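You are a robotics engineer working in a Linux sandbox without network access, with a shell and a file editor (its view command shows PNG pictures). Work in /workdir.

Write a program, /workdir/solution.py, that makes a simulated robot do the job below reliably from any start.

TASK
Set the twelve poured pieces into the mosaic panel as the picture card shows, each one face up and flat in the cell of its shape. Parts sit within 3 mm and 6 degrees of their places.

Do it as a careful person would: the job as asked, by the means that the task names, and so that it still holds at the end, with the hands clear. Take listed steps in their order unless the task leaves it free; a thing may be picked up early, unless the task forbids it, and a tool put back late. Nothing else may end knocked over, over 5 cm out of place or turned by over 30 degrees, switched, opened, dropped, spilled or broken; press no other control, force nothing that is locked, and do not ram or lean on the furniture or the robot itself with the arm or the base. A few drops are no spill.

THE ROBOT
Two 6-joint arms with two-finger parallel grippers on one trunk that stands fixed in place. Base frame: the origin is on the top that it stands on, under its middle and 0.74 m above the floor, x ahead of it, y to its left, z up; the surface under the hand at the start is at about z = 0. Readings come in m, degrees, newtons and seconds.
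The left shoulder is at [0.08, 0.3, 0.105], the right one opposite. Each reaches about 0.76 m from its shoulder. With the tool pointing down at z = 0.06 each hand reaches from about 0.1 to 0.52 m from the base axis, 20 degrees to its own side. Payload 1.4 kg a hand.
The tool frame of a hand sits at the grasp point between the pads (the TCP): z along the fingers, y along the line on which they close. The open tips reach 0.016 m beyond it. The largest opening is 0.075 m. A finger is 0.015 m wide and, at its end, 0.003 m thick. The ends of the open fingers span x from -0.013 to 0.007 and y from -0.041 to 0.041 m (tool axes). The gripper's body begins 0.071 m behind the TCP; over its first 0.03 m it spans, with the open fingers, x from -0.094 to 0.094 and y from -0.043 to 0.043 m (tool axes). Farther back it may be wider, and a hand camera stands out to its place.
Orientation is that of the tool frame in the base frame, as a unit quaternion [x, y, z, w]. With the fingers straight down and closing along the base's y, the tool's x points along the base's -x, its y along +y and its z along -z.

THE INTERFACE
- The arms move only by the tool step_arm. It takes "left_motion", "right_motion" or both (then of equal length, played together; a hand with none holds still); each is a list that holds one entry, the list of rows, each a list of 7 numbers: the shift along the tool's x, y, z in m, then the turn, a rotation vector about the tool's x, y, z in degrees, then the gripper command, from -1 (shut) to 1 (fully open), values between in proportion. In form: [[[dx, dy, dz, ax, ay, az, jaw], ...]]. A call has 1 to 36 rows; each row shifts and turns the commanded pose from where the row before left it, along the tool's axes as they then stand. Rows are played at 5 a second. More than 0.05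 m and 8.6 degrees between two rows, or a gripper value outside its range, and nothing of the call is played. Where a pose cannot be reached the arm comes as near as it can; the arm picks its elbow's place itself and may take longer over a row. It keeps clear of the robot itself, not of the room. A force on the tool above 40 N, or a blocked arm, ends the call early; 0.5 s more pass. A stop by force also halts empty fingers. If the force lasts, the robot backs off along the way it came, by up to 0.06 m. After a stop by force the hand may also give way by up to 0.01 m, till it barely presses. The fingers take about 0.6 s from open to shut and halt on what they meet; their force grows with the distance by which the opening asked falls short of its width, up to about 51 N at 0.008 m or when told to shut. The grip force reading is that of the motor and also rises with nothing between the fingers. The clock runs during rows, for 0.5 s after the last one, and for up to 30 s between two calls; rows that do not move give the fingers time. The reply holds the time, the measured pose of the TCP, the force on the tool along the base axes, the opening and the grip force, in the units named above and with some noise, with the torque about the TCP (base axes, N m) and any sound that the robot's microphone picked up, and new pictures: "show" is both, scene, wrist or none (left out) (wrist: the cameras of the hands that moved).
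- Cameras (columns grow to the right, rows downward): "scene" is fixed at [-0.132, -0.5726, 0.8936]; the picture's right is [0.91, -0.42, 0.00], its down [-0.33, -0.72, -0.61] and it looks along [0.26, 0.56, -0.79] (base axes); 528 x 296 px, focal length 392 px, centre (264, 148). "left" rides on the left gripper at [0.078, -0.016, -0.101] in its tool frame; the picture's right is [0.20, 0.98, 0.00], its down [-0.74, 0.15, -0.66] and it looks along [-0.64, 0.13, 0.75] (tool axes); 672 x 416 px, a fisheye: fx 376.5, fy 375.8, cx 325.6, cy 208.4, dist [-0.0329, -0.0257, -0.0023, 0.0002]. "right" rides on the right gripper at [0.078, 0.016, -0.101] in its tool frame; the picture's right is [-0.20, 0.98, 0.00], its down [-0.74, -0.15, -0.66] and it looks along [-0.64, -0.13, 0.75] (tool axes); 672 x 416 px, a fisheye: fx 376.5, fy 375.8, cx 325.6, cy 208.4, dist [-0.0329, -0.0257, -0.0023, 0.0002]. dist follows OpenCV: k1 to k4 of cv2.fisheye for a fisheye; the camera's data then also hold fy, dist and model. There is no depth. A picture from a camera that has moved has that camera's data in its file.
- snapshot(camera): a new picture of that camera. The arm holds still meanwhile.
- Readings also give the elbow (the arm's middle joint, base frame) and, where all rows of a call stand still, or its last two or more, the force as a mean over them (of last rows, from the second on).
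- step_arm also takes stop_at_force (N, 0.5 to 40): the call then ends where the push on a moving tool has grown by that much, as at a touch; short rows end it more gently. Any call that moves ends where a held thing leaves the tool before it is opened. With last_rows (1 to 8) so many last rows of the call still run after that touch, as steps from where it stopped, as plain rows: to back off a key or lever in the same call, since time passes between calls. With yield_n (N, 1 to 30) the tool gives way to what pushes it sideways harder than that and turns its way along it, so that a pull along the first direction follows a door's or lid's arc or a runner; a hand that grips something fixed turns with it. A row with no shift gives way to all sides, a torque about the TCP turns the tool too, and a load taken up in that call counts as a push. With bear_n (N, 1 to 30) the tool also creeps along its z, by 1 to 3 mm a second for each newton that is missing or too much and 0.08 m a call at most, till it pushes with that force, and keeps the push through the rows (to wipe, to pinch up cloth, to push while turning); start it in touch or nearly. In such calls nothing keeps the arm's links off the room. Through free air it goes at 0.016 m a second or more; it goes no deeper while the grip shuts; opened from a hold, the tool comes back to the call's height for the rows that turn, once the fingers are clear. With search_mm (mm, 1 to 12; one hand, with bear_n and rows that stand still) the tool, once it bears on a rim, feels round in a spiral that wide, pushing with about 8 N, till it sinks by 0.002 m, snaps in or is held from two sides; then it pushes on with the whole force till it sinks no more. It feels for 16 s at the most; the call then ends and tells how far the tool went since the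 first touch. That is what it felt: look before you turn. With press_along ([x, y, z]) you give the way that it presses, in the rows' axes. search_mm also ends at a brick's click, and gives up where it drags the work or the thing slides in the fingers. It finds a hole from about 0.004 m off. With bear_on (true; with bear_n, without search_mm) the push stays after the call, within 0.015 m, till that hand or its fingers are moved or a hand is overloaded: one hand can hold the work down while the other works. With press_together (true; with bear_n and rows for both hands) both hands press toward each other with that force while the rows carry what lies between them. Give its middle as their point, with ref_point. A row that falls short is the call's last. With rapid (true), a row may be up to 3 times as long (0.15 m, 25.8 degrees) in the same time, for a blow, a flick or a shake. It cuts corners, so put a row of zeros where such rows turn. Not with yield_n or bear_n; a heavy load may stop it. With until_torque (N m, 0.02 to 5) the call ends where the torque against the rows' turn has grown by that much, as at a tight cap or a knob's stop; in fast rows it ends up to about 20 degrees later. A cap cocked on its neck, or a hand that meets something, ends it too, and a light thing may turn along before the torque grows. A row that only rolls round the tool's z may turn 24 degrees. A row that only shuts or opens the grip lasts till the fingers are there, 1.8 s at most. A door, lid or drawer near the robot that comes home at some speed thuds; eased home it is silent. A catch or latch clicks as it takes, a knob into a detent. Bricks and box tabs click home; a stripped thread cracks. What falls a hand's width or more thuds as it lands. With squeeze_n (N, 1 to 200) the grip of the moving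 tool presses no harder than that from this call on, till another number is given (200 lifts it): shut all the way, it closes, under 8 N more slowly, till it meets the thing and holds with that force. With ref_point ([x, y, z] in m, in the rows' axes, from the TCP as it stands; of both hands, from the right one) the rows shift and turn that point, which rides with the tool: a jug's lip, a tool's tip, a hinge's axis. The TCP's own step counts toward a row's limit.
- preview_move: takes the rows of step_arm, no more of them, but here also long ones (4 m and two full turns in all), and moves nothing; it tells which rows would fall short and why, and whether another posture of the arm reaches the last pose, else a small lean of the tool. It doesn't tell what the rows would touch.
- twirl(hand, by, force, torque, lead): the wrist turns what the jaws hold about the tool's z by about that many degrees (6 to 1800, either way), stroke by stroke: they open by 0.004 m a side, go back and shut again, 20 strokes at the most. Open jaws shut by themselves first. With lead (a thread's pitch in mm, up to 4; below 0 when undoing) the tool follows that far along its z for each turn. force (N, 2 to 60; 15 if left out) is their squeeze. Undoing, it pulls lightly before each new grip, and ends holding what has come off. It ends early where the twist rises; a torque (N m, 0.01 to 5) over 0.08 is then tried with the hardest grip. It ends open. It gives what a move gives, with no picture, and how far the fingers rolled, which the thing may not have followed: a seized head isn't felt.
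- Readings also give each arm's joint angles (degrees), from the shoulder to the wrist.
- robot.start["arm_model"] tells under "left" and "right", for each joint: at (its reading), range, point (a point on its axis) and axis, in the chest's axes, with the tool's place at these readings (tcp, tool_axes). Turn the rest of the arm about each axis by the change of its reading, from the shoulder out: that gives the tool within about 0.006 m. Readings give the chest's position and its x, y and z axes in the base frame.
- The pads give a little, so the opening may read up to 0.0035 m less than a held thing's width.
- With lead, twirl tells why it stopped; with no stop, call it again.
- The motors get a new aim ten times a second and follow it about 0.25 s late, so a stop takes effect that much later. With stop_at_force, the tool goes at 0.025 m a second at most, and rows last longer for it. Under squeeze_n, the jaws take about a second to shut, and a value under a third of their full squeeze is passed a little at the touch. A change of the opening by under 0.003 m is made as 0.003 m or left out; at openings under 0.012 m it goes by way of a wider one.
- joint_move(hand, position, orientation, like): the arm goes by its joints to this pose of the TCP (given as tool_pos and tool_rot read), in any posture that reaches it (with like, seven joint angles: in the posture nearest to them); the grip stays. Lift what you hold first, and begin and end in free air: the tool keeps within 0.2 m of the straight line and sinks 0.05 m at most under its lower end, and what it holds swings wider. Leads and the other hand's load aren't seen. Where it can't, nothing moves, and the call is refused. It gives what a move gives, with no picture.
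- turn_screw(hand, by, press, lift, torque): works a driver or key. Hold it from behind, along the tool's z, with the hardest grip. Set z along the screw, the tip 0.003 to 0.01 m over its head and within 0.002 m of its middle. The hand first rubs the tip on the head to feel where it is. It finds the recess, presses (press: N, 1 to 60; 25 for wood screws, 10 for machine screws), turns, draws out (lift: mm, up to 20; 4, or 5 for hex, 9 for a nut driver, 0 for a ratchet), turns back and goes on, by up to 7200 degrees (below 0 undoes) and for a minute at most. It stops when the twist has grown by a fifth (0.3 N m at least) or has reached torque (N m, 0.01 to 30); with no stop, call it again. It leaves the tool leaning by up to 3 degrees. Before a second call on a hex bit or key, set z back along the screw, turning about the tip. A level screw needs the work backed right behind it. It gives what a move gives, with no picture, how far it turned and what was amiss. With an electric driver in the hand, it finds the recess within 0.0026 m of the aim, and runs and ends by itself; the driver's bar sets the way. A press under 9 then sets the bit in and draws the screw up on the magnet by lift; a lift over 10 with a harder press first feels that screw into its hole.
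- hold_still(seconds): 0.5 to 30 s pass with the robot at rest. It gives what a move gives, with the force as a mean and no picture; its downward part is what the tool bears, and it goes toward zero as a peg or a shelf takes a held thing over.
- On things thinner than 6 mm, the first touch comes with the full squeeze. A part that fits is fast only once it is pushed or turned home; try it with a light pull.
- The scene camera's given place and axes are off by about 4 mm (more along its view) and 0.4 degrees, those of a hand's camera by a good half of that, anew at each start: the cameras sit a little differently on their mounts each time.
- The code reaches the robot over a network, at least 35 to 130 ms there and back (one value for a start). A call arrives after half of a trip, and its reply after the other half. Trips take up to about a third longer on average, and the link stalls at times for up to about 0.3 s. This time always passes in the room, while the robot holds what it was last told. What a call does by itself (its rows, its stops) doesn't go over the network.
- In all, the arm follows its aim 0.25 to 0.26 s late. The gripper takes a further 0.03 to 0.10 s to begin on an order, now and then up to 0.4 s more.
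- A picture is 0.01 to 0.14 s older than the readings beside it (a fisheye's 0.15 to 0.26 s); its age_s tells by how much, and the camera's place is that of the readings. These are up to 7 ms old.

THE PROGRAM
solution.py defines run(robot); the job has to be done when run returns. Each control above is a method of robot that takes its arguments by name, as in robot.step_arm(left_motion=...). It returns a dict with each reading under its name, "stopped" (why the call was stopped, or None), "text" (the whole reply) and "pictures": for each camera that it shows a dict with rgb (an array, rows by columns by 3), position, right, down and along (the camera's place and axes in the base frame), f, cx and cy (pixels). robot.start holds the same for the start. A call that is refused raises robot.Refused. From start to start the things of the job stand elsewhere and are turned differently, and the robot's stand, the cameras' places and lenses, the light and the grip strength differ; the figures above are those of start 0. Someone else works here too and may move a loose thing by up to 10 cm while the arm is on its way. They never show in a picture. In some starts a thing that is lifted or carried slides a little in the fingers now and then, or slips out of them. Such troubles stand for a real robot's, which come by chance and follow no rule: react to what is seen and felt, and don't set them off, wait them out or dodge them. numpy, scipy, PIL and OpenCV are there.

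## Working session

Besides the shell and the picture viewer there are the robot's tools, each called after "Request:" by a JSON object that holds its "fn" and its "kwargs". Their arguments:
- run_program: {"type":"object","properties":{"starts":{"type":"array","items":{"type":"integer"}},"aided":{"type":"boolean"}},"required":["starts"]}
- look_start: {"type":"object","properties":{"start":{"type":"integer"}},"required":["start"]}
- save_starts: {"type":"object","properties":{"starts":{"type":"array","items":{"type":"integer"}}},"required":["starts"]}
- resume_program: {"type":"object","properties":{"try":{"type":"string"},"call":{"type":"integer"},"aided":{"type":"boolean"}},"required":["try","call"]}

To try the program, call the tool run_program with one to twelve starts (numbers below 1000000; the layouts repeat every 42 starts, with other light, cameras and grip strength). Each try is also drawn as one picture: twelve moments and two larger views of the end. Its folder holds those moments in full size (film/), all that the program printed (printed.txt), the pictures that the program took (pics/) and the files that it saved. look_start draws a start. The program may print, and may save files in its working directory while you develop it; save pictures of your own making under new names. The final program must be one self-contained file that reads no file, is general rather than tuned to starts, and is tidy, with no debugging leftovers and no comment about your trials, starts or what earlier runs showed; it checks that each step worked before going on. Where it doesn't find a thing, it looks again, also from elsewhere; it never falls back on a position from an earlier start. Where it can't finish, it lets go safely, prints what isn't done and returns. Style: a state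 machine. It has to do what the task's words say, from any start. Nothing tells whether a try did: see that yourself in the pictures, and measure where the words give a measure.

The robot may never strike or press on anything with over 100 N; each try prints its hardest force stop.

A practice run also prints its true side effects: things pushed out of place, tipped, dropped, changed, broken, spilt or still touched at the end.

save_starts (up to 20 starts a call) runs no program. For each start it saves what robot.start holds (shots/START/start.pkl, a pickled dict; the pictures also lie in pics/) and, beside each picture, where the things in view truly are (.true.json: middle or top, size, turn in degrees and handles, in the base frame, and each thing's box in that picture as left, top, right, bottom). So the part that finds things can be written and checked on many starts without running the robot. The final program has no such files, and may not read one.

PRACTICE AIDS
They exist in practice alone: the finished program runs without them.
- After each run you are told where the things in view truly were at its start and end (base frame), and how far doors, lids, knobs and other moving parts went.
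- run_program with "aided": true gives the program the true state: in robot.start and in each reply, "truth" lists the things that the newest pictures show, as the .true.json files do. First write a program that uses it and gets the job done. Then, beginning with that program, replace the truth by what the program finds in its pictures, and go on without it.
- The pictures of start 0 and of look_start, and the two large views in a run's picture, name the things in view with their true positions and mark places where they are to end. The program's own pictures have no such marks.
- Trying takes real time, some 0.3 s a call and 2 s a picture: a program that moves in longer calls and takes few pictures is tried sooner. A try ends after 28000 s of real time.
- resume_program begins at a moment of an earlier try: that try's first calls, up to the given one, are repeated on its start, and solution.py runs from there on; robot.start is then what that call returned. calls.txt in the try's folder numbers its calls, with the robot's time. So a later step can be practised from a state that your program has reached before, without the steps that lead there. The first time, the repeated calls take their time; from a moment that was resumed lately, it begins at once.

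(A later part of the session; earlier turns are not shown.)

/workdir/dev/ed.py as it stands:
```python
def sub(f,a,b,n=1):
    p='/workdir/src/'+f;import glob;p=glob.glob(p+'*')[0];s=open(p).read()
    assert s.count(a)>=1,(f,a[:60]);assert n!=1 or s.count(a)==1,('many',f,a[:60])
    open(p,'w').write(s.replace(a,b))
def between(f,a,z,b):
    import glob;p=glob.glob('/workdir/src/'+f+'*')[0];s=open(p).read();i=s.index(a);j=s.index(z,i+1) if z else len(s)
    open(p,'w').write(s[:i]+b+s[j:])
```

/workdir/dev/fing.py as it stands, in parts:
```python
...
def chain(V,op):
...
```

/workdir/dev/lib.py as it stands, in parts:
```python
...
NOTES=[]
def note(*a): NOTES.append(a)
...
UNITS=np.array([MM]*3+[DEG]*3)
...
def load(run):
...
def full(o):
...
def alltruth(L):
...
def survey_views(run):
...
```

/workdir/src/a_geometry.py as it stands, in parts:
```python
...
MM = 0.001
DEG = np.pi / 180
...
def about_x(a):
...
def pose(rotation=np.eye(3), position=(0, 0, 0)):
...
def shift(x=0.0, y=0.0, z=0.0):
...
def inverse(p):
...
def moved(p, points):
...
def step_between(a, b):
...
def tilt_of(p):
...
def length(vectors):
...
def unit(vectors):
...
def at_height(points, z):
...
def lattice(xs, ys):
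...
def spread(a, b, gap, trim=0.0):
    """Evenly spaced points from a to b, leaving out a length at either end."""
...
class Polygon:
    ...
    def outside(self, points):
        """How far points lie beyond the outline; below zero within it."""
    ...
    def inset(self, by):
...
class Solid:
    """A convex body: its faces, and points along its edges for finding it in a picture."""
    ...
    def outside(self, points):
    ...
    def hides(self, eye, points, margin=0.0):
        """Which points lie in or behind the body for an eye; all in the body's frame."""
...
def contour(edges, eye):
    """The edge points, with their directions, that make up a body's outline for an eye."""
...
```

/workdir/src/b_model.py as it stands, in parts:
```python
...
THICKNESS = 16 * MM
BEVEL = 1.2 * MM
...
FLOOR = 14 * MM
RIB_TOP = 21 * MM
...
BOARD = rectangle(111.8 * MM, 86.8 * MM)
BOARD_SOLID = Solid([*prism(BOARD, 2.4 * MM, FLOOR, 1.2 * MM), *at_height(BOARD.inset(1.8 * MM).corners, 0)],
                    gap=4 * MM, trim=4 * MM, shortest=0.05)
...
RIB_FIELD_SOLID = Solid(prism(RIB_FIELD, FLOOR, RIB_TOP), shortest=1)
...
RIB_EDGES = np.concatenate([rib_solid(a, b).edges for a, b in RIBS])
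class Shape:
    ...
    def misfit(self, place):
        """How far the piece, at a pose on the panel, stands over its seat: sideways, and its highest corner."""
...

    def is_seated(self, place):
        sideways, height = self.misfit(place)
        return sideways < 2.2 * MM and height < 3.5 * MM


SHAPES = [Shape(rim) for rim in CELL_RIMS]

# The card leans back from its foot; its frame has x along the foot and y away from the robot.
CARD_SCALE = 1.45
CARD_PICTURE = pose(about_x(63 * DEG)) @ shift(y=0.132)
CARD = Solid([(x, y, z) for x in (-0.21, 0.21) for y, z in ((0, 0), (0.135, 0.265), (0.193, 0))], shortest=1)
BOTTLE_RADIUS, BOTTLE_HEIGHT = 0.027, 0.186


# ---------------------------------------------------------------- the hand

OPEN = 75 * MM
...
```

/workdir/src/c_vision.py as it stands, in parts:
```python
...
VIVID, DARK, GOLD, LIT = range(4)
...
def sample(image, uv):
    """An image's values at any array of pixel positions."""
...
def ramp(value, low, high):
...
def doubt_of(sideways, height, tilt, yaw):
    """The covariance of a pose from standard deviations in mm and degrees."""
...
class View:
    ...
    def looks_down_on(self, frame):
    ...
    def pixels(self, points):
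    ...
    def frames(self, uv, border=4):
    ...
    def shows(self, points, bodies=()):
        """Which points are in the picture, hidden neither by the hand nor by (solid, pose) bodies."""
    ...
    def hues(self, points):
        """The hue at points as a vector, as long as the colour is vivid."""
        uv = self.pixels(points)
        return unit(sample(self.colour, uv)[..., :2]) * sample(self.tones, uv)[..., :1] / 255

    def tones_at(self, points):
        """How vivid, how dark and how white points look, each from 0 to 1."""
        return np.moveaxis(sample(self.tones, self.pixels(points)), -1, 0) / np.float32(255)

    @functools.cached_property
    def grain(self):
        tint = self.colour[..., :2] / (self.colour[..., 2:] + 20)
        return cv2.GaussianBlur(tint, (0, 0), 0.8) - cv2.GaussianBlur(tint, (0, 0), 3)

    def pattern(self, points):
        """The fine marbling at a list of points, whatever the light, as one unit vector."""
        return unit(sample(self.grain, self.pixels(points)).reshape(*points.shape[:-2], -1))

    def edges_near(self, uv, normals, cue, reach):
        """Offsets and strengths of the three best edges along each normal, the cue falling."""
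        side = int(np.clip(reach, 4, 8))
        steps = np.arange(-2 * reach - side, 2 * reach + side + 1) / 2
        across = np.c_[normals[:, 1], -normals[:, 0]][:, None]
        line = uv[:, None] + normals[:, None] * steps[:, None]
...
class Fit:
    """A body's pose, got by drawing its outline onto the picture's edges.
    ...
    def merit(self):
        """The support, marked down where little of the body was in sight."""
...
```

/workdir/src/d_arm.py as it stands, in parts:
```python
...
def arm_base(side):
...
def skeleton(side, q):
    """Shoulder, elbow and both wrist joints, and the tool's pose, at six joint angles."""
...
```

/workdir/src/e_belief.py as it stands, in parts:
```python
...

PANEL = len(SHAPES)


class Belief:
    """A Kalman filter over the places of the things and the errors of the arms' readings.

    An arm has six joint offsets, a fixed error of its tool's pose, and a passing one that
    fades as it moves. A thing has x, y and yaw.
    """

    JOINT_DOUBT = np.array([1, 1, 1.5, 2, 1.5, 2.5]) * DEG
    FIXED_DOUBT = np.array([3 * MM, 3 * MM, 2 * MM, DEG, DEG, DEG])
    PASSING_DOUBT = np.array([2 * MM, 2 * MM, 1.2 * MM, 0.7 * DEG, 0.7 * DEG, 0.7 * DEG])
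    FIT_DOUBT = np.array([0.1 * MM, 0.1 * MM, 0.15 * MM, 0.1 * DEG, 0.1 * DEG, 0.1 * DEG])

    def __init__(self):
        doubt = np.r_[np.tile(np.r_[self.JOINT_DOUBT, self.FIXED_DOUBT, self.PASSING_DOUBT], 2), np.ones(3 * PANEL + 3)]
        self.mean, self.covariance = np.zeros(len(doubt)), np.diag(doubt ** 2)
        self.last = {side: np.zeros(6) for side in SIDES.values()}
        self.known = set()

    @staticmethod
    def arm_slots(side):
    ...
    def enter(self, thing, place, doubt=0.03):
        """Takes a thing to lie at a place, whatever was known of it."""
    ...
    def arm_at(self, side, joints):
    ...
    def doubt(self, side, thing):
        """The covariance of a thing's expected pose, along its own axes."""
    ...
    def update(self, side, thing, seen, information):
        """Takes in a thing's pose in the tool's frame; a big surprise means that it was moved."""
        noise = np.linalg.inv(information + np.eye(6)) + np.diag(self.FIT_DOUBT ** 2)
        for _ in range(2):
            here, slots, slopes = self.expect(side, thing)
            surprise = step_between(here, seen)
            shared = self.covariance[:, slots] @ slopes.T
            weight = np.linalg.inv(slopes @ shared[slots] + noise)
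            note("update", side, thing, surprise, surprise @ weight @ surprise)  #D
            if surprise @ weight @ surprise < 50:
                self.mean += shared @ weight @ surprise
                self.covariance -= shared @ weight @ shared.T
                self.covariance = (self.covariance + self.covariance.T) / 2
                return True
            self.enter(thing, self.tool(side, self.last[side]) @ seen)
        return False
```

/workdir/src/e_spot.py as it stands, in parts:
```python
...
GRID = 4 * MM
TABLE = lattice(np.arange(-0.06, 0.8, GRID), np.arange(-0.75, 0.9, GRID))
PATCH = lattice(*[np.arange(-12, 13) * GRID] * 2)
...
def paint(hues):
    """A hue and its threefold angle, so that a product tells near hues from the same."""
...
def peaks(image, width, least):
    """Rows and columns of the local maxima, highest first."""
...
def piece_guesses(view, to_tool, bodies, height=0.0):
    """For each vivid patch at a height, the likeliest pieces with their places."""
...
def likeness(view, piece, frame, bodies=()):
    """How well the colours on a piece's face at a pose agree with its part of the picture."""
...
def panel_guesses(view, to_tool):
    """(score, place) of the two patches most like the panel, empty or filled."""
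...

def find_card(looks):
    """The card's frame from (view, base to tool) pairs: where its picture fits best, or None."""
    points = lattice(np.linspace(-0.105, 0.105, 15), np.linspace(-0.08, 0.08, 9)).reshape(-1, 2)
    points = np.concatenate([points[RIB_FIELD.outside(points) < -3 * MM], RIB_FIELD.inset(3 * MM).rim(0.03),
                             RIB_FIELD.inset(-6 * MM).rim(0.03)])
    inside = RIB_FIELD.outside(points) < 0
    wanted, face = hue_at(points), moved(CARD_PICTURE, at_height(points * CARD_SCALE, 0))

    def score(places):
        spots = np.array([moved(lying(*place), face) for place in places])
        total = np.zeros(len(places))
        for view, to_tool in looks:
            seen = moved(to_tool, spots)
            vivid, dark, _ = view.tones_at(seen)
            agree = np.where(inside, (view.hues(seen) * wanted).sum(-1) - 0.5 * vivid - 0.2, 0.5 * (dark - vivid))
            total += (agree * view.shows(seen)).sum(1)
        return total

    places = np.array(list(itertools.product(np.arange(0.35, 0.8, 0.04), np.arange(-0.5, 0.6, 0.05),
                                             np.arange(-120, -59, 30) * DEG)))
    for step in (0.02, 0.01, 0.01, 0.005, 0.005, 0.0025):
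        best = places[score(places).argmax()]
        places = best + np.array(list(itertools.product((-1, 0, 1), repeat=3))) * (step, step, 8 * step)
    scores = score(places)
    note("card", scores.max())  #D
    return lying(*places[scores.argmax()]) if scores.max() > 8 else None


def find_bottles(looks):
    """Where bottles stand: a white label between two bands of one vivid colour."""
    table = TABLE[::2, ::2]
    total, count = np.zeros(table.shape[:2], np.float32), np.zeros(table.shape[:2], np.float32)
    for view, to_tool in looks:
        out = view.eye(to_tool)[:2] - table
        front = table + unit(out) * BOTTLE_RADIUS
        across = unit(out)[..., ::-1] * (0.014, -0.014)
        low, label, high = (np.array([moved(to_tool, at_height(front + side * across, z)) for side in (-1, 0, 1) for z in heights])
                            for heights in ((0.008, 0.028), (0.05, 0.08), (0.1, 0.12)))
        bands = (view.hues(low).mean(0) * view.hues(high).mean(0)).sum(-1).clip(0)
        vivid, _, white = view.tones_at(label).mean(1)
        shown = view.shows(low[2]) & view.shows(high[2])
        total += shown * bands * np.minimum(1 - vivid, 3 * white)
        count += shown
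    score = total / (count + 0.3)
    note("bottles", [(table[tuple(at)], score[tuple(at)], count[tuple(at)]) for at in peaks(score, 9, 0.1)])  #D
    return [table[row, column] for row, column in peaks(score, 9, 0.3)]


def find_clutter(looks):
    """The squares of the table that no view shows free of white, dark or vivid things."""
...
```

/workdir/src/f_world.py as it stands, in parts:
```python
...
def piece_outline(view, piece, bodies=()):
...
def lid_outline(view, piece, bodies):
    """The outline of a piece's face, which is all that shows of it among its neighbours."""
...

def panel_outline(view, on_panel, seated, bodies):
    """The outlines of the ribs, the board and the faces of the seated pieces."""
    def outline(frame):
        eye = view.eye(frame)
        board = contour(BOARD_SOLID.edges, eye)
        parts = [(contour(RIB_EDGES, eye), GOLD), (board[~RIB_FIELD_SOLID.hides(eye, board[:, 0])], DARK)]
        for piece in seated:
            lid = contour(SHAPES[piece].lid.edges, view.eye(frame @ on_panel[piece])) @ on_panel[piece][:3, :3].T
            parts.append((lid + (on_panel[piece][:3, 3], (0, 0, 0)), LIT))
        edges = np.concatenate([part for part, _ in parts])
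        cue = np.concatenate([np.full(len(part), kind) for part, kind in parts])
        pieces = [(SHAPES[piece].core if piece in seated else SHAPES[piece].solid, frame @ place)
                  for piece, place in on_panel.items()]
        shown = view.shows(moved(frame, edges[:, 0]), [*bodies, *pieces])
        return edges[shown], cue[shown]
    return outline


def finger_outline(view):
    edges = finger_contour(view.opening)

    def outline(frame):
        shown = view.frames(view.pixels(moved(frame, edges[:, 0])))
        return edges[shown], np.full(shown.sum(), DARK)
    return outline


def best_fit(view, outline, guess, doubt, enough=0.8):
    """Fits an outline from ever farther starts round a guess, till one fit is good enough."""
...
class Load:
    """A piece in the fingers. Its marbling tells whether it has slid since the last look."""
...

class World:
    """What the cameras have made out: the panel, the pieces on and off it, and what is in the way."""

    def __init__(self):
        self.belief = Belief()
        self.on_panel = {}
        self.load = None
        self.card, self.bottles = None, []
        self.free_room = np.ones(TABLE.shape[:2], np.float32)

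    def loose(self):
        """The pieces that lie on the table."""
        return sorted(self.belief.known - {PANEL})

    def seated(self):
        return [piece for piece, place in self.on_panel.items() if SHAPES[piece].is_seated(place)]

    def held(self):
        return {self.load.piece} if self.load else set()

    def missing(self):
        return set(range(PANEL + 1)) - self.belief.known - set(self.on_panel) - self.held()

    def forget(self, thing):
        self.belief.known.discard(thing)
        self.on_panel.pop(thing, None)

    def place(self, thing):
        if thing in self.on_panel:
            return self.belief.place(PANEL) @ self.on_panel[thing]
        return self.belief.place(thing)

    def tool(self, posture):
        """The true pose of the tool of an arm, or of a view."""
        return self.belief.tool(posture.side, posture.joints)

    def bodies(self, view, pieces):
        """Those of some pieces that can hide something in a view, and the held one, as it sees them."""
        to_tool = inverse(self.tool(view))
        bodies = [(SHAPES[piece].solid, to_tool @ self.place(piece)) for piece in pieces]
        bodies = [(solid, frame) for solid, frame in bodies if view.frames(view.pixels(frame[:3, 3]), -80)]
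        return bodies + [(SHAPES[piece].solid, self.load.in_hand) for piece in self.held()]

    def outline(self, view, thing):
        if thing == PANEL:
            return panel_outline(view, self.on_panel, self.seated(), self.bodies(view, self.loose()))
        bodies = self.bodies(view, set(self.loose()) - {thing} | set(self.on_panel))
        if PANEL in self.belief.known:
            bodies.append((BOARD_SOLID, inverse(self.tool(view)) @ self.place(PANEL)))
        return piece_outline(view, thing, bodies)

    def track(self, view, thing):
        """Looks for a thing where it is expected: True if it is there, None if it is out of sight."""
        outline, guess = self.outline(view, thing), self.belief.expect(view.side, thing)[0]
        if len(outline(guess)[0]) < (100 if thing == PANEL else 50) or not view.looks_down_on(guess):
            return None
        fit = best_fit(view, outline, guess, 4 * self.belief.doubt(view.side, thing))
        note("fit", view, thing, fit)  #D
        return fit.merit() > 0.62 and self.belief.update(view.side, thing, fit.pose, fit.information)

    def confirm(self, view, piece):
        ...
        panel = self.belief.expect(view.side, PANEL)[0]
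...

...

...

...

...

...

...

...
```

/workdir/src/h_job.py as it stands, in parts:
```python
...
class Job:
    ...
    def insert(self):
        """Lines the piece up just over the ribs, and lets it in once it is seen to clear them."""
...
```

```bash
cd /workdir/dev; cat > selfc2.py <<'E'
from lib import *
from scipy.optimize import least_squares
D,B=pickle.load(open('/tmp/selfc.pkl','rb'));B=[b for b in B if abs(b[2][0])<75*DEG]
T=np.array([b[1] for b in B]);Q=np.array([b[2] for b in B]);SK=np.array([skeleton(1,q)[0] for q in Q]);base=arm_base(1);gap=np.array([b[4] for b in B])
def seg(p,a,b):
    d=b-a;t=np.clip(((p-a)*d).sum(-1)/(d*d).sum(-1),0,1);return length(p-a-t[...,None]*d)
def balls(x):
    a,b,c=x[:12].reshape(3,4);return np.array([a,b,b*(1,-1,1,1),c,c*(1,-1,1,1)])
def dist(x):
    S=balls(x);bx,by,h,x0,y0,ext=x[12:]
    P=np.einsum('nij,kj->nki',T[:,:3,:3],S[:,:3])+T[:,None,:3,3]
    o=np.abs(P-np.r_[base[0]+x0,base[1]+y0,0])-(bx,by,h)
    u=unit(SK[:,1]-SK[:,0]);d=[length(o.clip(0))+o.max(-1).clip(max=0),seg(P,(SK[:,0]-ext*u)[:,None],SK[:,None,1])-.04]
    return np.stack(d,-1)-S[None,:,3:]
rng=np.random.default_rng(0);best=None
for it in range(16):
    S=np.array([(.084,-.016,-.145,.03),(0,.05,-.06,.03),(0,.04,-.01,.02)])+rng.normal(0,.008,(3,4))
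    x0=np.r_[S.ravel(),.04,.08,.05,0,0,0]
    r=least_squares(lambda x:np.r_[dist(x).reshape(len(T),-1).min(1)*1000,(x-x0)*100],x0,loss='soft_l1',f_scale=2,x_scale=.01,max_nfev=60)
    if best is None or r.cost<best.cost: best=r
x=best.x;d=dist(x).reshape(len(T),-1);print((balls(x)*1000).round(0),(x[12:]*1000).round(0));e=d.min(1)*1000;print(len(e),e.std(),np.percentile(e,[1,5,50,95,99]),collections.Counter(divmod(int(k),2) for k in d.argmin(1)))
for i in np.argsort(-abs(e))[:10]: print(Q[i]/DEG,T[i,2,3],B[i][3].round(3),gap[i],e[i].round(1),divmod(int(d[i].argmin()),2))
E
python selfc2.py
```

```text
[[  81.  -18. -149.   31.]
 [ -28.   20.  -83.   56.]
 [ -28.  -20.  -83.   56.]
 [  -5.   41.  -27.   26.]
 [  -5.  -41.  -27.   26.]] [34. 86. 77. -6. -8. -7.]
340 3.46183556930947 [-9.   -5.37  0.03  5.82  8.2 ] Counter({(0, 1): 102, (1, 1): 53, (3, 1): 47, (2, 1): 39, (4, 1): 38, (3, 0): 32, (4, 0): 16, (1, 0): 8, (2, 0): 5})
[-59.09 -15.03 150.13  53.45  66.13  69.62] 0.024 0.16 0.075 13.3 (1, 0)
[-40.8  -22.19 145.6   36.37  87.35  -7.16] 0.024 0.2 0.075 -12.1 (0, 1)
[ 67.84 -11.9  144.88  59.03 104.12 -48.91] 0.024 0.132 0.075 -11.3 (2, 0)
[-10.95 -34.82 139.27  72.3   66.21 -81.99] 0.075 0.132 0.075 10.8 (4, 1)
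[ -7.59 -53.06 144.52  71.78  99.12  27.76] 0.075 0.088 0.0 -9.9 (1, 1)
[-60.65 -12.54 150.39  53.93  63.71  64.79] 0.024 0.156 0.075 9.7 (1, 0)
[ 60.04 -14.25 145.16  60.42  99.94 -40.74] 0.024 0.116 0.0 -9.1 (2, 0)
[-11.49 -22.77 148.87  63.8   86.91  17.18] 0.024 0.072 0.075 -8.8 (1, 1)
[ 17.7   -7.24 145.29  61.84 106.25 -37.72] 0.024 0.112 0.075 8.3 (2, 1)
[ 74.63  -9.26 128.92  74.39  94.4  -17.04] 0.075 0.124 0.075 8.1 (4, 0)
```

```bash
cd /workdir; cp -r src /tmp/src_013; cd dev; cat > /tmp/edit.py <<'E'
import sys;sys.path.insert(0,'/workdir/dev')
from ed import *
between('b_','# The card leans back','BOTTLE_RADIUS','''# The card leans back from its foot; its frame has x along the foot and y away from the robot.
CARD_SCALE = 1.47
CARD_PICTURE = pose(about_x(60 * DEG), (0, 0, 0.006)) @ shift(y=0.132)
CARD_SOLID = Solid([(x, y, z) for x in (-0.21, 0.21) for y, z in ((0, 0), (0, 0.008), (0.148, 0.265), (0.193, 0))], shortest=1)
CARD_EDGES = np.array([(moved(CARD_PICTURE, at_height(point * CARD_SCALE, 0)), CARD_PICTURE[:3, :2] @ unit(a - b))
                       for field in (shape.cell.inset(1.2 * MM) for shape in SHAPES)
                       for a, b in zip(field.corners, field.ends) if length(a - b) > 0.012
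                       for point in spread(a, b, 3 * MM, 3 * MM)])
''')
sub('b_','''

    def is_seated(self, place):
        sideways, height = self.misfit(place)
        return sideways < 2.2 * MM and height < 3.5 * MM
''','\n')
sub('e_b','PANEL = len(SHAPES)\n','PIECES = set(range(len(SHAPES)))\nPANEL, CARD = len(SHAPES), len(SHAPES) + 1\n')
sub('e_b','np.ones(3 * PANEL + 3)','np.ones(3 * CARD + 3)')
sub('e_b','''    FIT_DOUBT = np.array([0.1 * MM, 0.1 * MM, 0.15 * MM, 0.1 * DEG, 0.1 * DEG, 0.1 * DEG])
''','''    FIT_DOUBT, CARD_FIT_DOUBT = doubt_of(0.1, 0.15, 0.1, 0.1), doubt_of(4, 5, 2, 1)
''')
sub('e_b','np.diag(self.FIT_DOUBT ** 2)','(self.CARD_FIT_DOUBT if thing == CARD else self.FIT_DOUBT)')
sub('e_s','''def find_card(looks):
    """The card's frame from (view, base to tool) pairs: where its picture fits best, or None."""''','''def card_guess(looks):
    """The card's frame from (view, base to tool) pairs: where the colours of its picture fit best."""''')
between('e_s','    scores = score(places)\n','def find_bottles','''    return lying(*places[score(places).argmax()])


''')
sub('e_s','((0.008, 0.028), (0.05, 0.08), (0.1, 0.12))','((0.016, 0.038), (0.06, 0.088), (0.108, 0.128))')
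E
python /tmp/edit.py; cat >> ../src/e_spot.py <<'E'


def fallen_guesses(view, to_tool, piece, around, heights):
    """Poses round a point, dropped on a relief, at which a piece's face suits the colours and edges seen.

    Random poses are scored, and the best are varied by less and less.
    """
    shape, dice = SHAPES[piece], np.random.default_rng(0)
    face = PATCH[::2, ::2][shape.outline.outside(PATCH[::2, ::2]) < -3 * MM]
    rim = shape.outline.inset(BEVEL).rim(5 * MM)
    top = at_height(np.concatenate([face, rim]), THICKNESS)
    underside = at_height(np.concatenate([face, shape.outline.inset(2 * MM).rim(3 * MM)]), 0)
    wanted = paint(shape.hues(face))
    relief = heights(at_height(lattice(*[np.arange(-100, 101) * 1.5 * MM] * 2) + around, 0))

    def placed(samples):
        turns = (Rotation.from_rotvec(at_height(samples[:, 3:], 0)) * Rotation.from_euler("z", samples[:, 2:3])).as_matrix()
        under = underside @ turns.transpose(0, 2, 1) + at_height(samples[:, None, :2], 0)
        cells = (under[..., :2] / (1.5 * MM) + 100.5).astype(int).clip(0, 200)
        return turns, np.c_[samples[:, :2] + around, (relief[cells[..., 0], cells[..., 1]] - under[..., 2]).max(1)]

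    def score(samples, blur):
        turns, positions = placed(samples)
        points = moved(to_tool, top @ turns.transpose(0, 2, 1) + positions[:, None])
        contrast = sample(cv2.GaussianBlur(view.contrast, (0, 0), blur), view.pixels(points))
        colours = (paint(view.hues(points[:, :len(face)])) * wanted).sum(-1).mean(1) / 2
        return colours + contrast[:, len(face):].mean(1) - contrast[:, :len(face)].mean(1)

    samples = dice.uniform(-1, 1, (12000, 5)) * (0.09, 0.09, np.pi, 12 * DEG, 12 * DEG)
    for blur, count in ((6, 400), (4, 200), (3, 100), (2, 60), (1.5, 0)):
        best = samples[np.argsort(-score(samples, blur))]
        samples = np.repeat(best[:count], 20, 0)
        samples = samples + dice.normal(size=samples.shape) * blur * (MM, MM, 2.5 * DEG, 1.5 * DEG, 1.5 * DEG)
    kept = []
    for option in best[:300]:
        if all(length((option - other) * (1, 1, 0.03, 0.03, 0.03)) > 6 * MM for other in kept):
            kept.append(option)
    return list(map(pose, *placed(np.array(kept[:8]))))
E
cat > /tmp/edit.py <<'E'
import sys;sys.path.insert(0,'/workdir/dev')
from ed import *
sub('c_','''    def pattern(self, points):''','''    @functools.cached_property
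    def contrast(self):
        smooth = cv2.GaussianBlur(self.colour, (0, 0), 1)
        change = np.hypot(*map(length, np.gradient(smooth, axis=(0, 1))))
        return ramp(change / (smooth[..., 2] + 30), 0.02, 0.1)

    def pattern(self, points):''')
between('f_','def panel_outline','def finger_outline','''def panel_outline(view, seated, bodies):
    """The outlines of the ribs, the board and the faces of the seated pieces."""
    def outline(frame):
        eye = view.eye(frame)
        board = contour(BOARD_SOLID.edges, eye)
        parts = [(contour(RIB_EDGES, eye), GOLD), (board[~RIB_FIELD_SOLID.hides(eye, board[:, 0])], DARK)]
        shapes = [SHAPES[piece] for piece in seated]
        parts += [(contour(shape.lid.edges, eye - shape.seat[:3, 3]) + (shape.seat[:3, 3], (0, 0, 0)), LIT) for shape in shapes]
        edges = np.concatenate([part for part, _ in parts])
        cue = np.concatenate([np.full(len(part), kind) for part, kind in parts])
        shown = view.shows(moved(frame, edges[:, 0]), bodies + [(shape.core, frame @ shape.seat) for shape in shapes])
        return edges[shown], cue[shown]
    return outline


def card_outline(view, bodies):
    """The gold lines of the card's picture."""
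    def outline(frame):
        edges = CARD_EDGES[view.shows(moved(frame, CARD_EDGES[:, 0]), bodies)]
        return edges, np.full(len(edges), GOLD)
    return outline


''')
between('f_','class World:',None,'''class World:
    """What the cameras have made out: the panel, the pieces on and off it, and what is in the way.

    A piece is loose on the table, held, seated in its cell, askew (with a pose in the panel's
    frame) or missing. Of the missing ones, those that fell may lie anyhow.
    """

    def __init__(self):
        self.belief = Belief()
        self.seated, self.confirmed, self.fallen = set(), set(), set()
        self.askew = {}
        self.load = None
        self.bottles = []
        self.free_room = np.ones(TABLE.shape[:2], np.float32)

    def loose(self):
        return self.belief.known & PIECES

    def lying(self):
        return self.loose() | self.seated | set(self.askew)

    def held(self):
        return {self.load.piece} if self.load else set()

    def missing(self):
        return PIECES - self.lying() - self.held() | {PANEL, CARD} - self.belief.known

    def forget(self, thing):
        for kind in (self.belief.known, self.seated, self.confirmed, self.fallen):
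            kind.discard(thing)
        self.askew.pop(thing, None)

    def lose(self, piece, place):
        """Notes that a piece has fallen near a place."""
        self.belief.enter(piece, place)
        self.forget(piece)
        self.fallen.add(piece)

    def place(self, thing):
        if thing in self.seated or thing in self.askew:
            return self.belief.place(PANEL) @ self.askew.get(thing, SHAPES[thing].seat)
        return self.belief.place(thing)

    def tool(self, posture):
        """The true pose of the tool of an arm, or of a view."""
        return self.belief.tool(posture.side, posture.joints)

    def heights(self, points, but=None):
        """How high the table, or what lies on it, is at points."""
        local = moved(inverse(self.place(PANEL)), points)
        on_rib = np.abs(np.min([shape.cell.outside(local) for shape in SHAPES], 0)) < 1.3 * MM
        heights = np.where(on_rib, RIB_TOP, FLOOR * (BOARD.outside(local) < 0))
        for piece in self.lying() - {but}:
            face = self.place(piece) @ shift(z=THICKNESS)
            top = face[2, 3] - (points[..., :2] - face[:2, 3]) @ face[:2, 2] / face[2, 2]
            over = SHAPES[piece].outline.outside(moved(inverse(face), np.concatenate([points[..., :2], top[..., None]], -1))) < 0
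            heights = np.maximum(heights, top * over)
        return heights

    def bodies(self, view, pieces):
        """Those of some pieces that can hide something in a view, and the held one, as it sees them."""
        to_tool = inverse(self.tool(view))
        bodies = [(SHAPES[piece].solid, to_tool @ self.place(piece)) for piece in pieces]
        bodies = [(solid, frame) for solid, frame in bodies if view.frames(view.pixels(frame[:3, 3]), -80)]
        return bodies + [(SHAPES[piece].solid, self.load.in_hand) for piece in self.held()]

    def outline(self, view, thing):
        if thing == PANEL:
            return panel_outline(view, self.seated, self.bodies(view, self.lying() - self.seated))
        if thing == CARD:
            return card_outline(view, self.bodies(view, ()))
        bodies = self.bodies(view, self.lying() - {thing})
        if thing not in self.loose():
            return lid_outline(view, thing, bodies)
        if PANEL in self.belief.known:
            bodies.append((BOARD_SOLID, inverse(self.tool(view)) @ self.place(PANEL)))
        return piece_outline(view, thing, bodies)

    def track(self, view, thing):
        """Looks for a thing where it is expected: True if it is there, None if it is out of sight."""
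        outline, guess = self.outline(view, thing), inverse(self.tool(view)) @ self.place(thing)
        least = 25 if thing in self.askew else 50 if thing in PIECES else 120
        if len(outline(guess)[0]) < least or not (thing == CARD or view.looks_down_on(guess)):
            return None
        if thing in self.askew:
            return self.adopt_askew(view, thing, [guess])
        fit = best_fit(view, outline, guess, 4 * self.belief.doubt(view.side, thing) + (thing == CARD) * Belief.CARD_FIT_DOUBT)
        note("fit", view, thing, fit)  #D
        return fit.merit() > 0.62 and self.belief.update(view.side, thing, fit.pose, fit.information)

    def confirm(self, view, piece):
        """Whether a piece shows flat in its cell."""
        seat = inverse(self.tool(view)) @ self.place(PANEL) @ SHAPES[piece].seat
        outline = lid_outline(view, piece, self.bodies(view, self.lying() - {piece}))
        if len(outline(seat)[0]) < 0.5 * len(SHAPES[piece].outline.rim(2.9 * MM)):
            return False
        fit = Fit(view, outline, seat, doubt_of(0.5, 0.15, 0.2, 0.8), (4, 3, 2))
        note("fit", view, ("seat", piece), fit)  #D
        if fit.support > 0.72 and likeness(view, piece, fit.pose) > 0.35:
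            self.forget(piece)
            self.seated.add(piece)
            self.confirmed.add(piece)
            return True
        return False

    def adopt_askew(self, view, piece, guesses):
        """Takes a piece to lie askew where its face is seen near a guess, if it can rest there."""
        outline, options = self.outline(view, piece), []
        underside = at_height(Load.FACE[SHAPES[piece].outline.outside(Load.FACE) < -3 * MM], 0)
        for guess in guesses:
            fit = best_fit(view, outline, guess, doubt_of(4, 3, 5, 6), 0.85)
            points = moved(self.tool(view) @ fit.pose, underside)
            gap = (points[:, 2] - self.heights(points, piece)).min()
            note("fit", view, ("askew", piece, gap, likeness(view, piece, fit.pose)), fit)  #D
            if fit.merit() > 0.65 and abs(gap) < 5 * MM and likeness(view, piece, fit.pose) > 0.5:
                options.append(fit)
        if options:
            self.forget(piece)
            self.askew[piece] = inverse(self.place(PANEL)) @ self.tool(view) @ max(options, key=Fit.merit).pose
        return bool(options)

    def adopt(self, view, thing, guesses):
        """Takes the panel or the card to stand at the best of some places, if its outline bears that out."""
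        fit = max((best_fit(view, self.outline(view, thing), inverse(self.tool(view)) @ place, doubt_of(9, 6, 3, 6))
                   for place in guesses), key=Fit.merit)
        note("fit", view, ("find", thing), fit)  #D
        found = self.tool(view) @ fit.pose
        sure = fit.support > 0.72 and fit.count > 200 and abs(found[2, 3]) < 0.03 and tilt_of(found) < 10 * DEG
        if sure:
            self.belief.enter(thing, found, 0.006)
        return sure

    def find_panel(self, views):
        """Seeks the panel anywhere on the table that the views look down on."""
        guesses = [(score, view, place) for view in views for score, place in panel_guesses(view, inverse(self.tool(view)))
                   if view.looks_down_on(inverse(self.tool(view)) @ place)]
        return any(self.adopt(view, PANEL, [place, place @ lying(0, 0, np.pi)])
                   for _, view, place in sorted(guesses, key=lambda guess: -guess[0])[:8])

    def find_card(self, views):
        place = card_guess([(view, inverse(self.tool(view))) for view in views])
        return any(self.adopt(view, CARD, [place]) for view in views)

    def find_pieces(self, views):
        """Spots the pieces on the table, and takes up those that are new or have been moved."""
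        sightings = []
        for view in views:
            to_tool = inverse(self.tool(view))
            bodies = self.bodies(view, self.seated)
            bodies += [(CARD_SOLID, to_tool @ self.place(CARD))] if CARD in self.belief.known else []
            for piece, place in itertools.chain(*piece_guesses(view, to_tool, bodies)):
                if piece in self.loose() | self.missing():
                    fit = Fit(view, piece_outline(view, piece, bodies), to_tool @ place, doubt_of(6, 6, 3, 8), (12, 8, 5, 3, 2))
                    quality = fit.support * likeness(view, piece, fit.pose, bodies) * ramp(fit.count, -150, 100)
                    if quality > 0.68:
                        note("fit", view, ("spot", piece), fit)  #D
                        sightings.append((quality - 0.2 * length(view.eye(fit.pose)), piece, self.tool(view) @ fit.pose))
        taken = {}
        for _, piece, place in sorted(sightings, key=lambda sighting: -sighting[0]):
            if piece not in taken and all(length((place - other)[:2, 3]) > 0.035 for other in taken.values()):
                taken[piece] = place
                change = step_between(self.place(piece), place)
                if piece not in self.loose() or length(change[:2]) > 0.012 or abs(change[5]) > 10 * DEG:
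                    self.belief.enter(piece, place, 0.006)

    def find_fallen(self, view, piece):
        to_tool = inverse(self.tool(view))
        guesses = fallen_guesses(view, to_tool, piece, self.belief.place(piece)[:2, 3], self.heights)
        return self.adopt_askew(view, piece, [to_tool @ guess for guess in guesses])

    def take_in(self, views):
        """Brings everything up to date that some views show, and tells which things were seen."""
        def track_all(things):
            outcomes = collections.defaultdict(set)
            for view in views:
                self.belief.arm_at(view.side, view.joints)
                for thing in things:
                    outcomes[self.track(view, thing)].add(thing)
            return outcomes

        seen = set()
        for thing, find in ((PANEL, self.find_panel), (CARD, self.find_card)):
            outcomes = track_all(self.belief.known & {thing})
            if not outcomes[True] and not outcomes[None] - outcomes[False] and find(views):
                outcomes = track_all([thing])
            seen |= outcomes[True]
        if PANEL in seen:
            seen |= {piece for piece in self.fallen | set(self.askew) if self.confirm(views[-1], piece)}
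        self.find_pieces(views)
        seen |= track_all(self.loose() | set(self.askew))[True]
        for piece in self.fallen - seen:
            if PANEL in self.belief.known and self.find_fallen(views[-1], piece):
                seen.add(piece)
            elif piece in self.loose():
                self.lose(piece, self.place(piece))
        self.fallen -= seen
        return seen

    def find_obstacles(self, views):
        looks = [(view, inverse(self.tool(view))) for view in views]
        self.bottles, clutter = find_bottles(looks), find_clutter(looks)
        for thing in self.belief.known - {CARD}:
            outline = BOARD if thing == PANEL else SHAPES[thing].outline
            clutter &= outline.outside(moved(inverse(self.place(thing)), at_height(TABLE, 0))) > 0.022
        clutter = cv2.morphologyEx(clutter.astype(np.uint8), cv2.MORPH_OPEN, np.ones((3, 3), np.uint8))
        self.free_room = cv2.distanceTransform(1 - clutter, cv2.DIST_L2, 3) * np.float32(GRID)
        note("obstacles", self.place(CARD), self.bottles, clutter)  #D

    def clutter_room(self, points):
        """How far points of the table are from low things that are no part of the job."""
        cells = np.round((points[..., :2] - TABLE[0, 0]) / GRID).astype(int).clip(0, np.array(TABLE.shape[:2]) - 1)
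        return self.free_room[cells[..., 0], cells[..., 1]]
''')
sub('f_','def lying(self):','def located(self):')
sub('f_','self.lying()','self.located()',0)
E
python /tmp/edit.py
cat > /tmp/t.py <<'E'
import sys;sys.path.insert(0,'/workdir/dev')
from lib import *
for run in ['013_start1','013_start3','013_start5','013_start6','013_start8','013_start9','011_start0','011_start15','011_start2','011_start37']:
    L,N,views=survey_views(run);T=alltruth(L);c=T['card']@shift(y=-0.0965)
    NOTES.clear();t0=time.time();w=World();w.take_in(views);w.find_obstacles(views);G=T[12]@inverse(w.place(12))
    bt=sorted({tuple(t['centre'][:2]) for n,kw,o in L for t in o.get('truth',[]) if 'bottle' in t['name']})
    B=[moved(G,np.r_[b,0])[:2] for b in w.bottles]
    print(run,w.missing(),'%.0fs'%(time.time()-t0),'card',(step_between(c,G@w.place(CARD))/UNITS)[[0,1,5]],[round(float(n[3].support),2) for n in NOTES if n[0]=='fit' and n[2]==13],len(B),[((min(B,key=lambda f:length(f-t))-t)*1000).round(0) for t in bt if B],'pieces %.1f'%max(1000*length((G@w.place(k)-T[k])[:2,3]) for k in w.loose() if k in T))
E
python /tmp/t.py
```

```text
013_start1 set() 10s card [-0.91  0.09  0.56] [0.85, 0.93, 0.82] 2 [array([3., 6.]), array([-3., 14.])] pieces 11.1
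013_start3 set() 10s card [-0.94  2.56  1.04] [0.82, 0.96, 1.0] 0 [] pieces 7.8
013_start5 set() 10s card [-0.45 -3.36 -0.49] [0.97, 0.95, 1.0] 2 [array([-0.,  3.]), array([2., 3.])] pieces 6.0
013_start6 set() 9s card [-3.95  2.82  1.05] [0.9, 0.91] 2 [array([-3., 10.])] pieces 8.6
013_start8 set() 8s card [ 3.9  -4.83 -0.74] [0.83, 0.83, 0.93, 0.84] 2 [array([ 9., -1.]), array([7., 6.])] pieces 13.0
013_start9 set() 9s card [0.99 3.41 0.61] [0.8, 0.92, 0.73] 2 [array([ 1., 13.]), array([-4., 13.])] pieces 9.3
011_start0 set() 8s card [-1.87  1.43  0.24] [0.82, 0.97, 0.98, 1.0] 1 [array([-6.,  7.]), array([-36., -73.])] pieces 15.7
011_start15 set() 7s card [-5.18  4.07  0.07] [0.86, 0.9, 0.89, 0.92] 1 [array([ 3., 11.]), array([-27., -69.])] pieces 10.0
011_start2 set() 7s card [ 0.45 -1.76  0.54] [0.9, 0.89, 0.99] 2 [array([1., 7.])] pieces 7.0
011_start37 set() 8s card [1.56 2.84 0.42] [1.0, 0.93, 0.89] 1 [array([-6.,  6.])] pieces 9.9
```

```bash
cd /workdir/dev; cat > /tmp/t.py <<'E'
import sys;sys.path.insert(0,'/workdir/dev')
from lib import *
def fb(looks,H,across_w=0.014):
    table = TABLE[::2, ::2]
    total, count = np.zeros(table.shape[:2], np.float32), np.zeros(table.shape[:2], np.float32)
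    for view, to_tool in looks:
        out = view.eye(to_tool)[:2] - table
        front = table + unit(out) * BOTTLE_RADIUS
        across = unit(out)[..., ::-1] * (across_w, -across_w)
        low, label, high = (np.array([moved(to_tool, at_height(front + side * across, z)) for side in (-1, 0, 1) for z in heights]) for heights in H)
        bands = (view.hues(low).mean(0) * view.hues(high).mean(0)).sum(-1).clip(0)
        vivid = view.tones_at(label)[0].mean(0)
        bright=lambda p: sample(view.colour,view.pixels(p))[...,2].mean(0)
        lighter=ramp(bright(label)/(bright(low)+1),1.0,1.3)
        shown = view.shows(low[2]) & view.shows(high[2])
        total += shown * bands * (1 - vivid)*lighter
        count += shown
    score = total / (count + 0.3)
    return [(table[tuple(at)], score[tuple(at)], count[tuple(at)]) for at in peaks(score, 9, 0.1)]
for run in ['013_start1','013_start3','013_start5','013_start6','013_start8','013_start9','011_start0','011_start15','011_start2','011_start37']:
    L,N,views=survey_views(run);T=alltruth(L)
    f='/tmp/w_%s.pkl'%run
    w=World()
    if os.path.exists(f): w.belief=pickle.load(open(f,'rb'))
    else: w.take_in(views);pickle.dump(w.belief,open(f,'wb'))
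    G=T[12]@inverse(w.place(12));looks=[(v,inverse(w.tool(v))) for v in views]
    bt=np.array(sorted({tuple(t['centre'][:2]) for n,kw,o in L for t in o.get('truth',[]) if 'bottle' in t['name']}))
    if len(bt)==1: bt=np.array([bt[0],bt[0]+(.03,.08)])
    for H in (((0.014, 0.036), (0.058, 0.084), (0.102, 0.112)),):
        out=[]
        for p,s,c in fb(looks,H)[:4]:
            p=moved(G,np.r_[p,0])[:2];e=min(p-bt,key=length)
            out.append('%.2f/%d %s'%(s,c,(e*1000).round(0) if length(e)<.04 else 'FALSE%s'%p))
        print(run,out)
E
python /tmp/t.py
```

```text
013_start1 ['0.71/1 [ 5. 14.]', '0.70/2 [3. 6.]', '0.12/1 FALSE[ 0.79 -0.04]']
013_start3 ['0.74/1 [11.  7.]', '0.48/1 [ 9. -2.]', '0.16/1 FALSE[0.77 0.44]', '0.11/1 FALSE[0.77 0.01]']
013_start5 ['0.73/2 [10.  3.]', '0.64/1 [8. 3.]', '0.17/1 FALSE[ 0.63 -0.63]', '0.15/1 FALSE[ 0.75 -0.02]']
013_start6 ['0.60/1 [ 5. 11.]', '0.59/1 [ 5. 11.]', '0.24/1 FALSE[0.76 0.03]', '0.11/1 FALSE[0.79 0.13]']
013_start8 ['0.71/2 [ 9. -1.]', '0.45/1 [ 7. -2.]']
013_start9 ['0.68/2 [1. 5.]', '0.34/1 [ 4. 13.]', '0.12/1 FALSE[0.73 0.  ]']
011_start0 ['0.49/3 [2. 7.]', '0.18/2 [4. 7.]', '0.11/1 FALSE[0.68 0.07]']
011_start15 ['0.58/3 [ 4. 11.]', '0.41/2 [11.  3.]', '0.14/3 FALSE[0.3  0.18]', '0.10/2 FALSE[ 0.42 -0.68]']
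011_start2 ['0.64/1 [9. 7.]', '0.60/1 [11. -1.]', '0.13/1 FALSE[0.75 0.06]']
011_start37 ['0.75/1 [2. 6.]', '0.21/1 FALSE[0.79 0.52]', '0.13/1 FALSE[0.78 0.42]']
```

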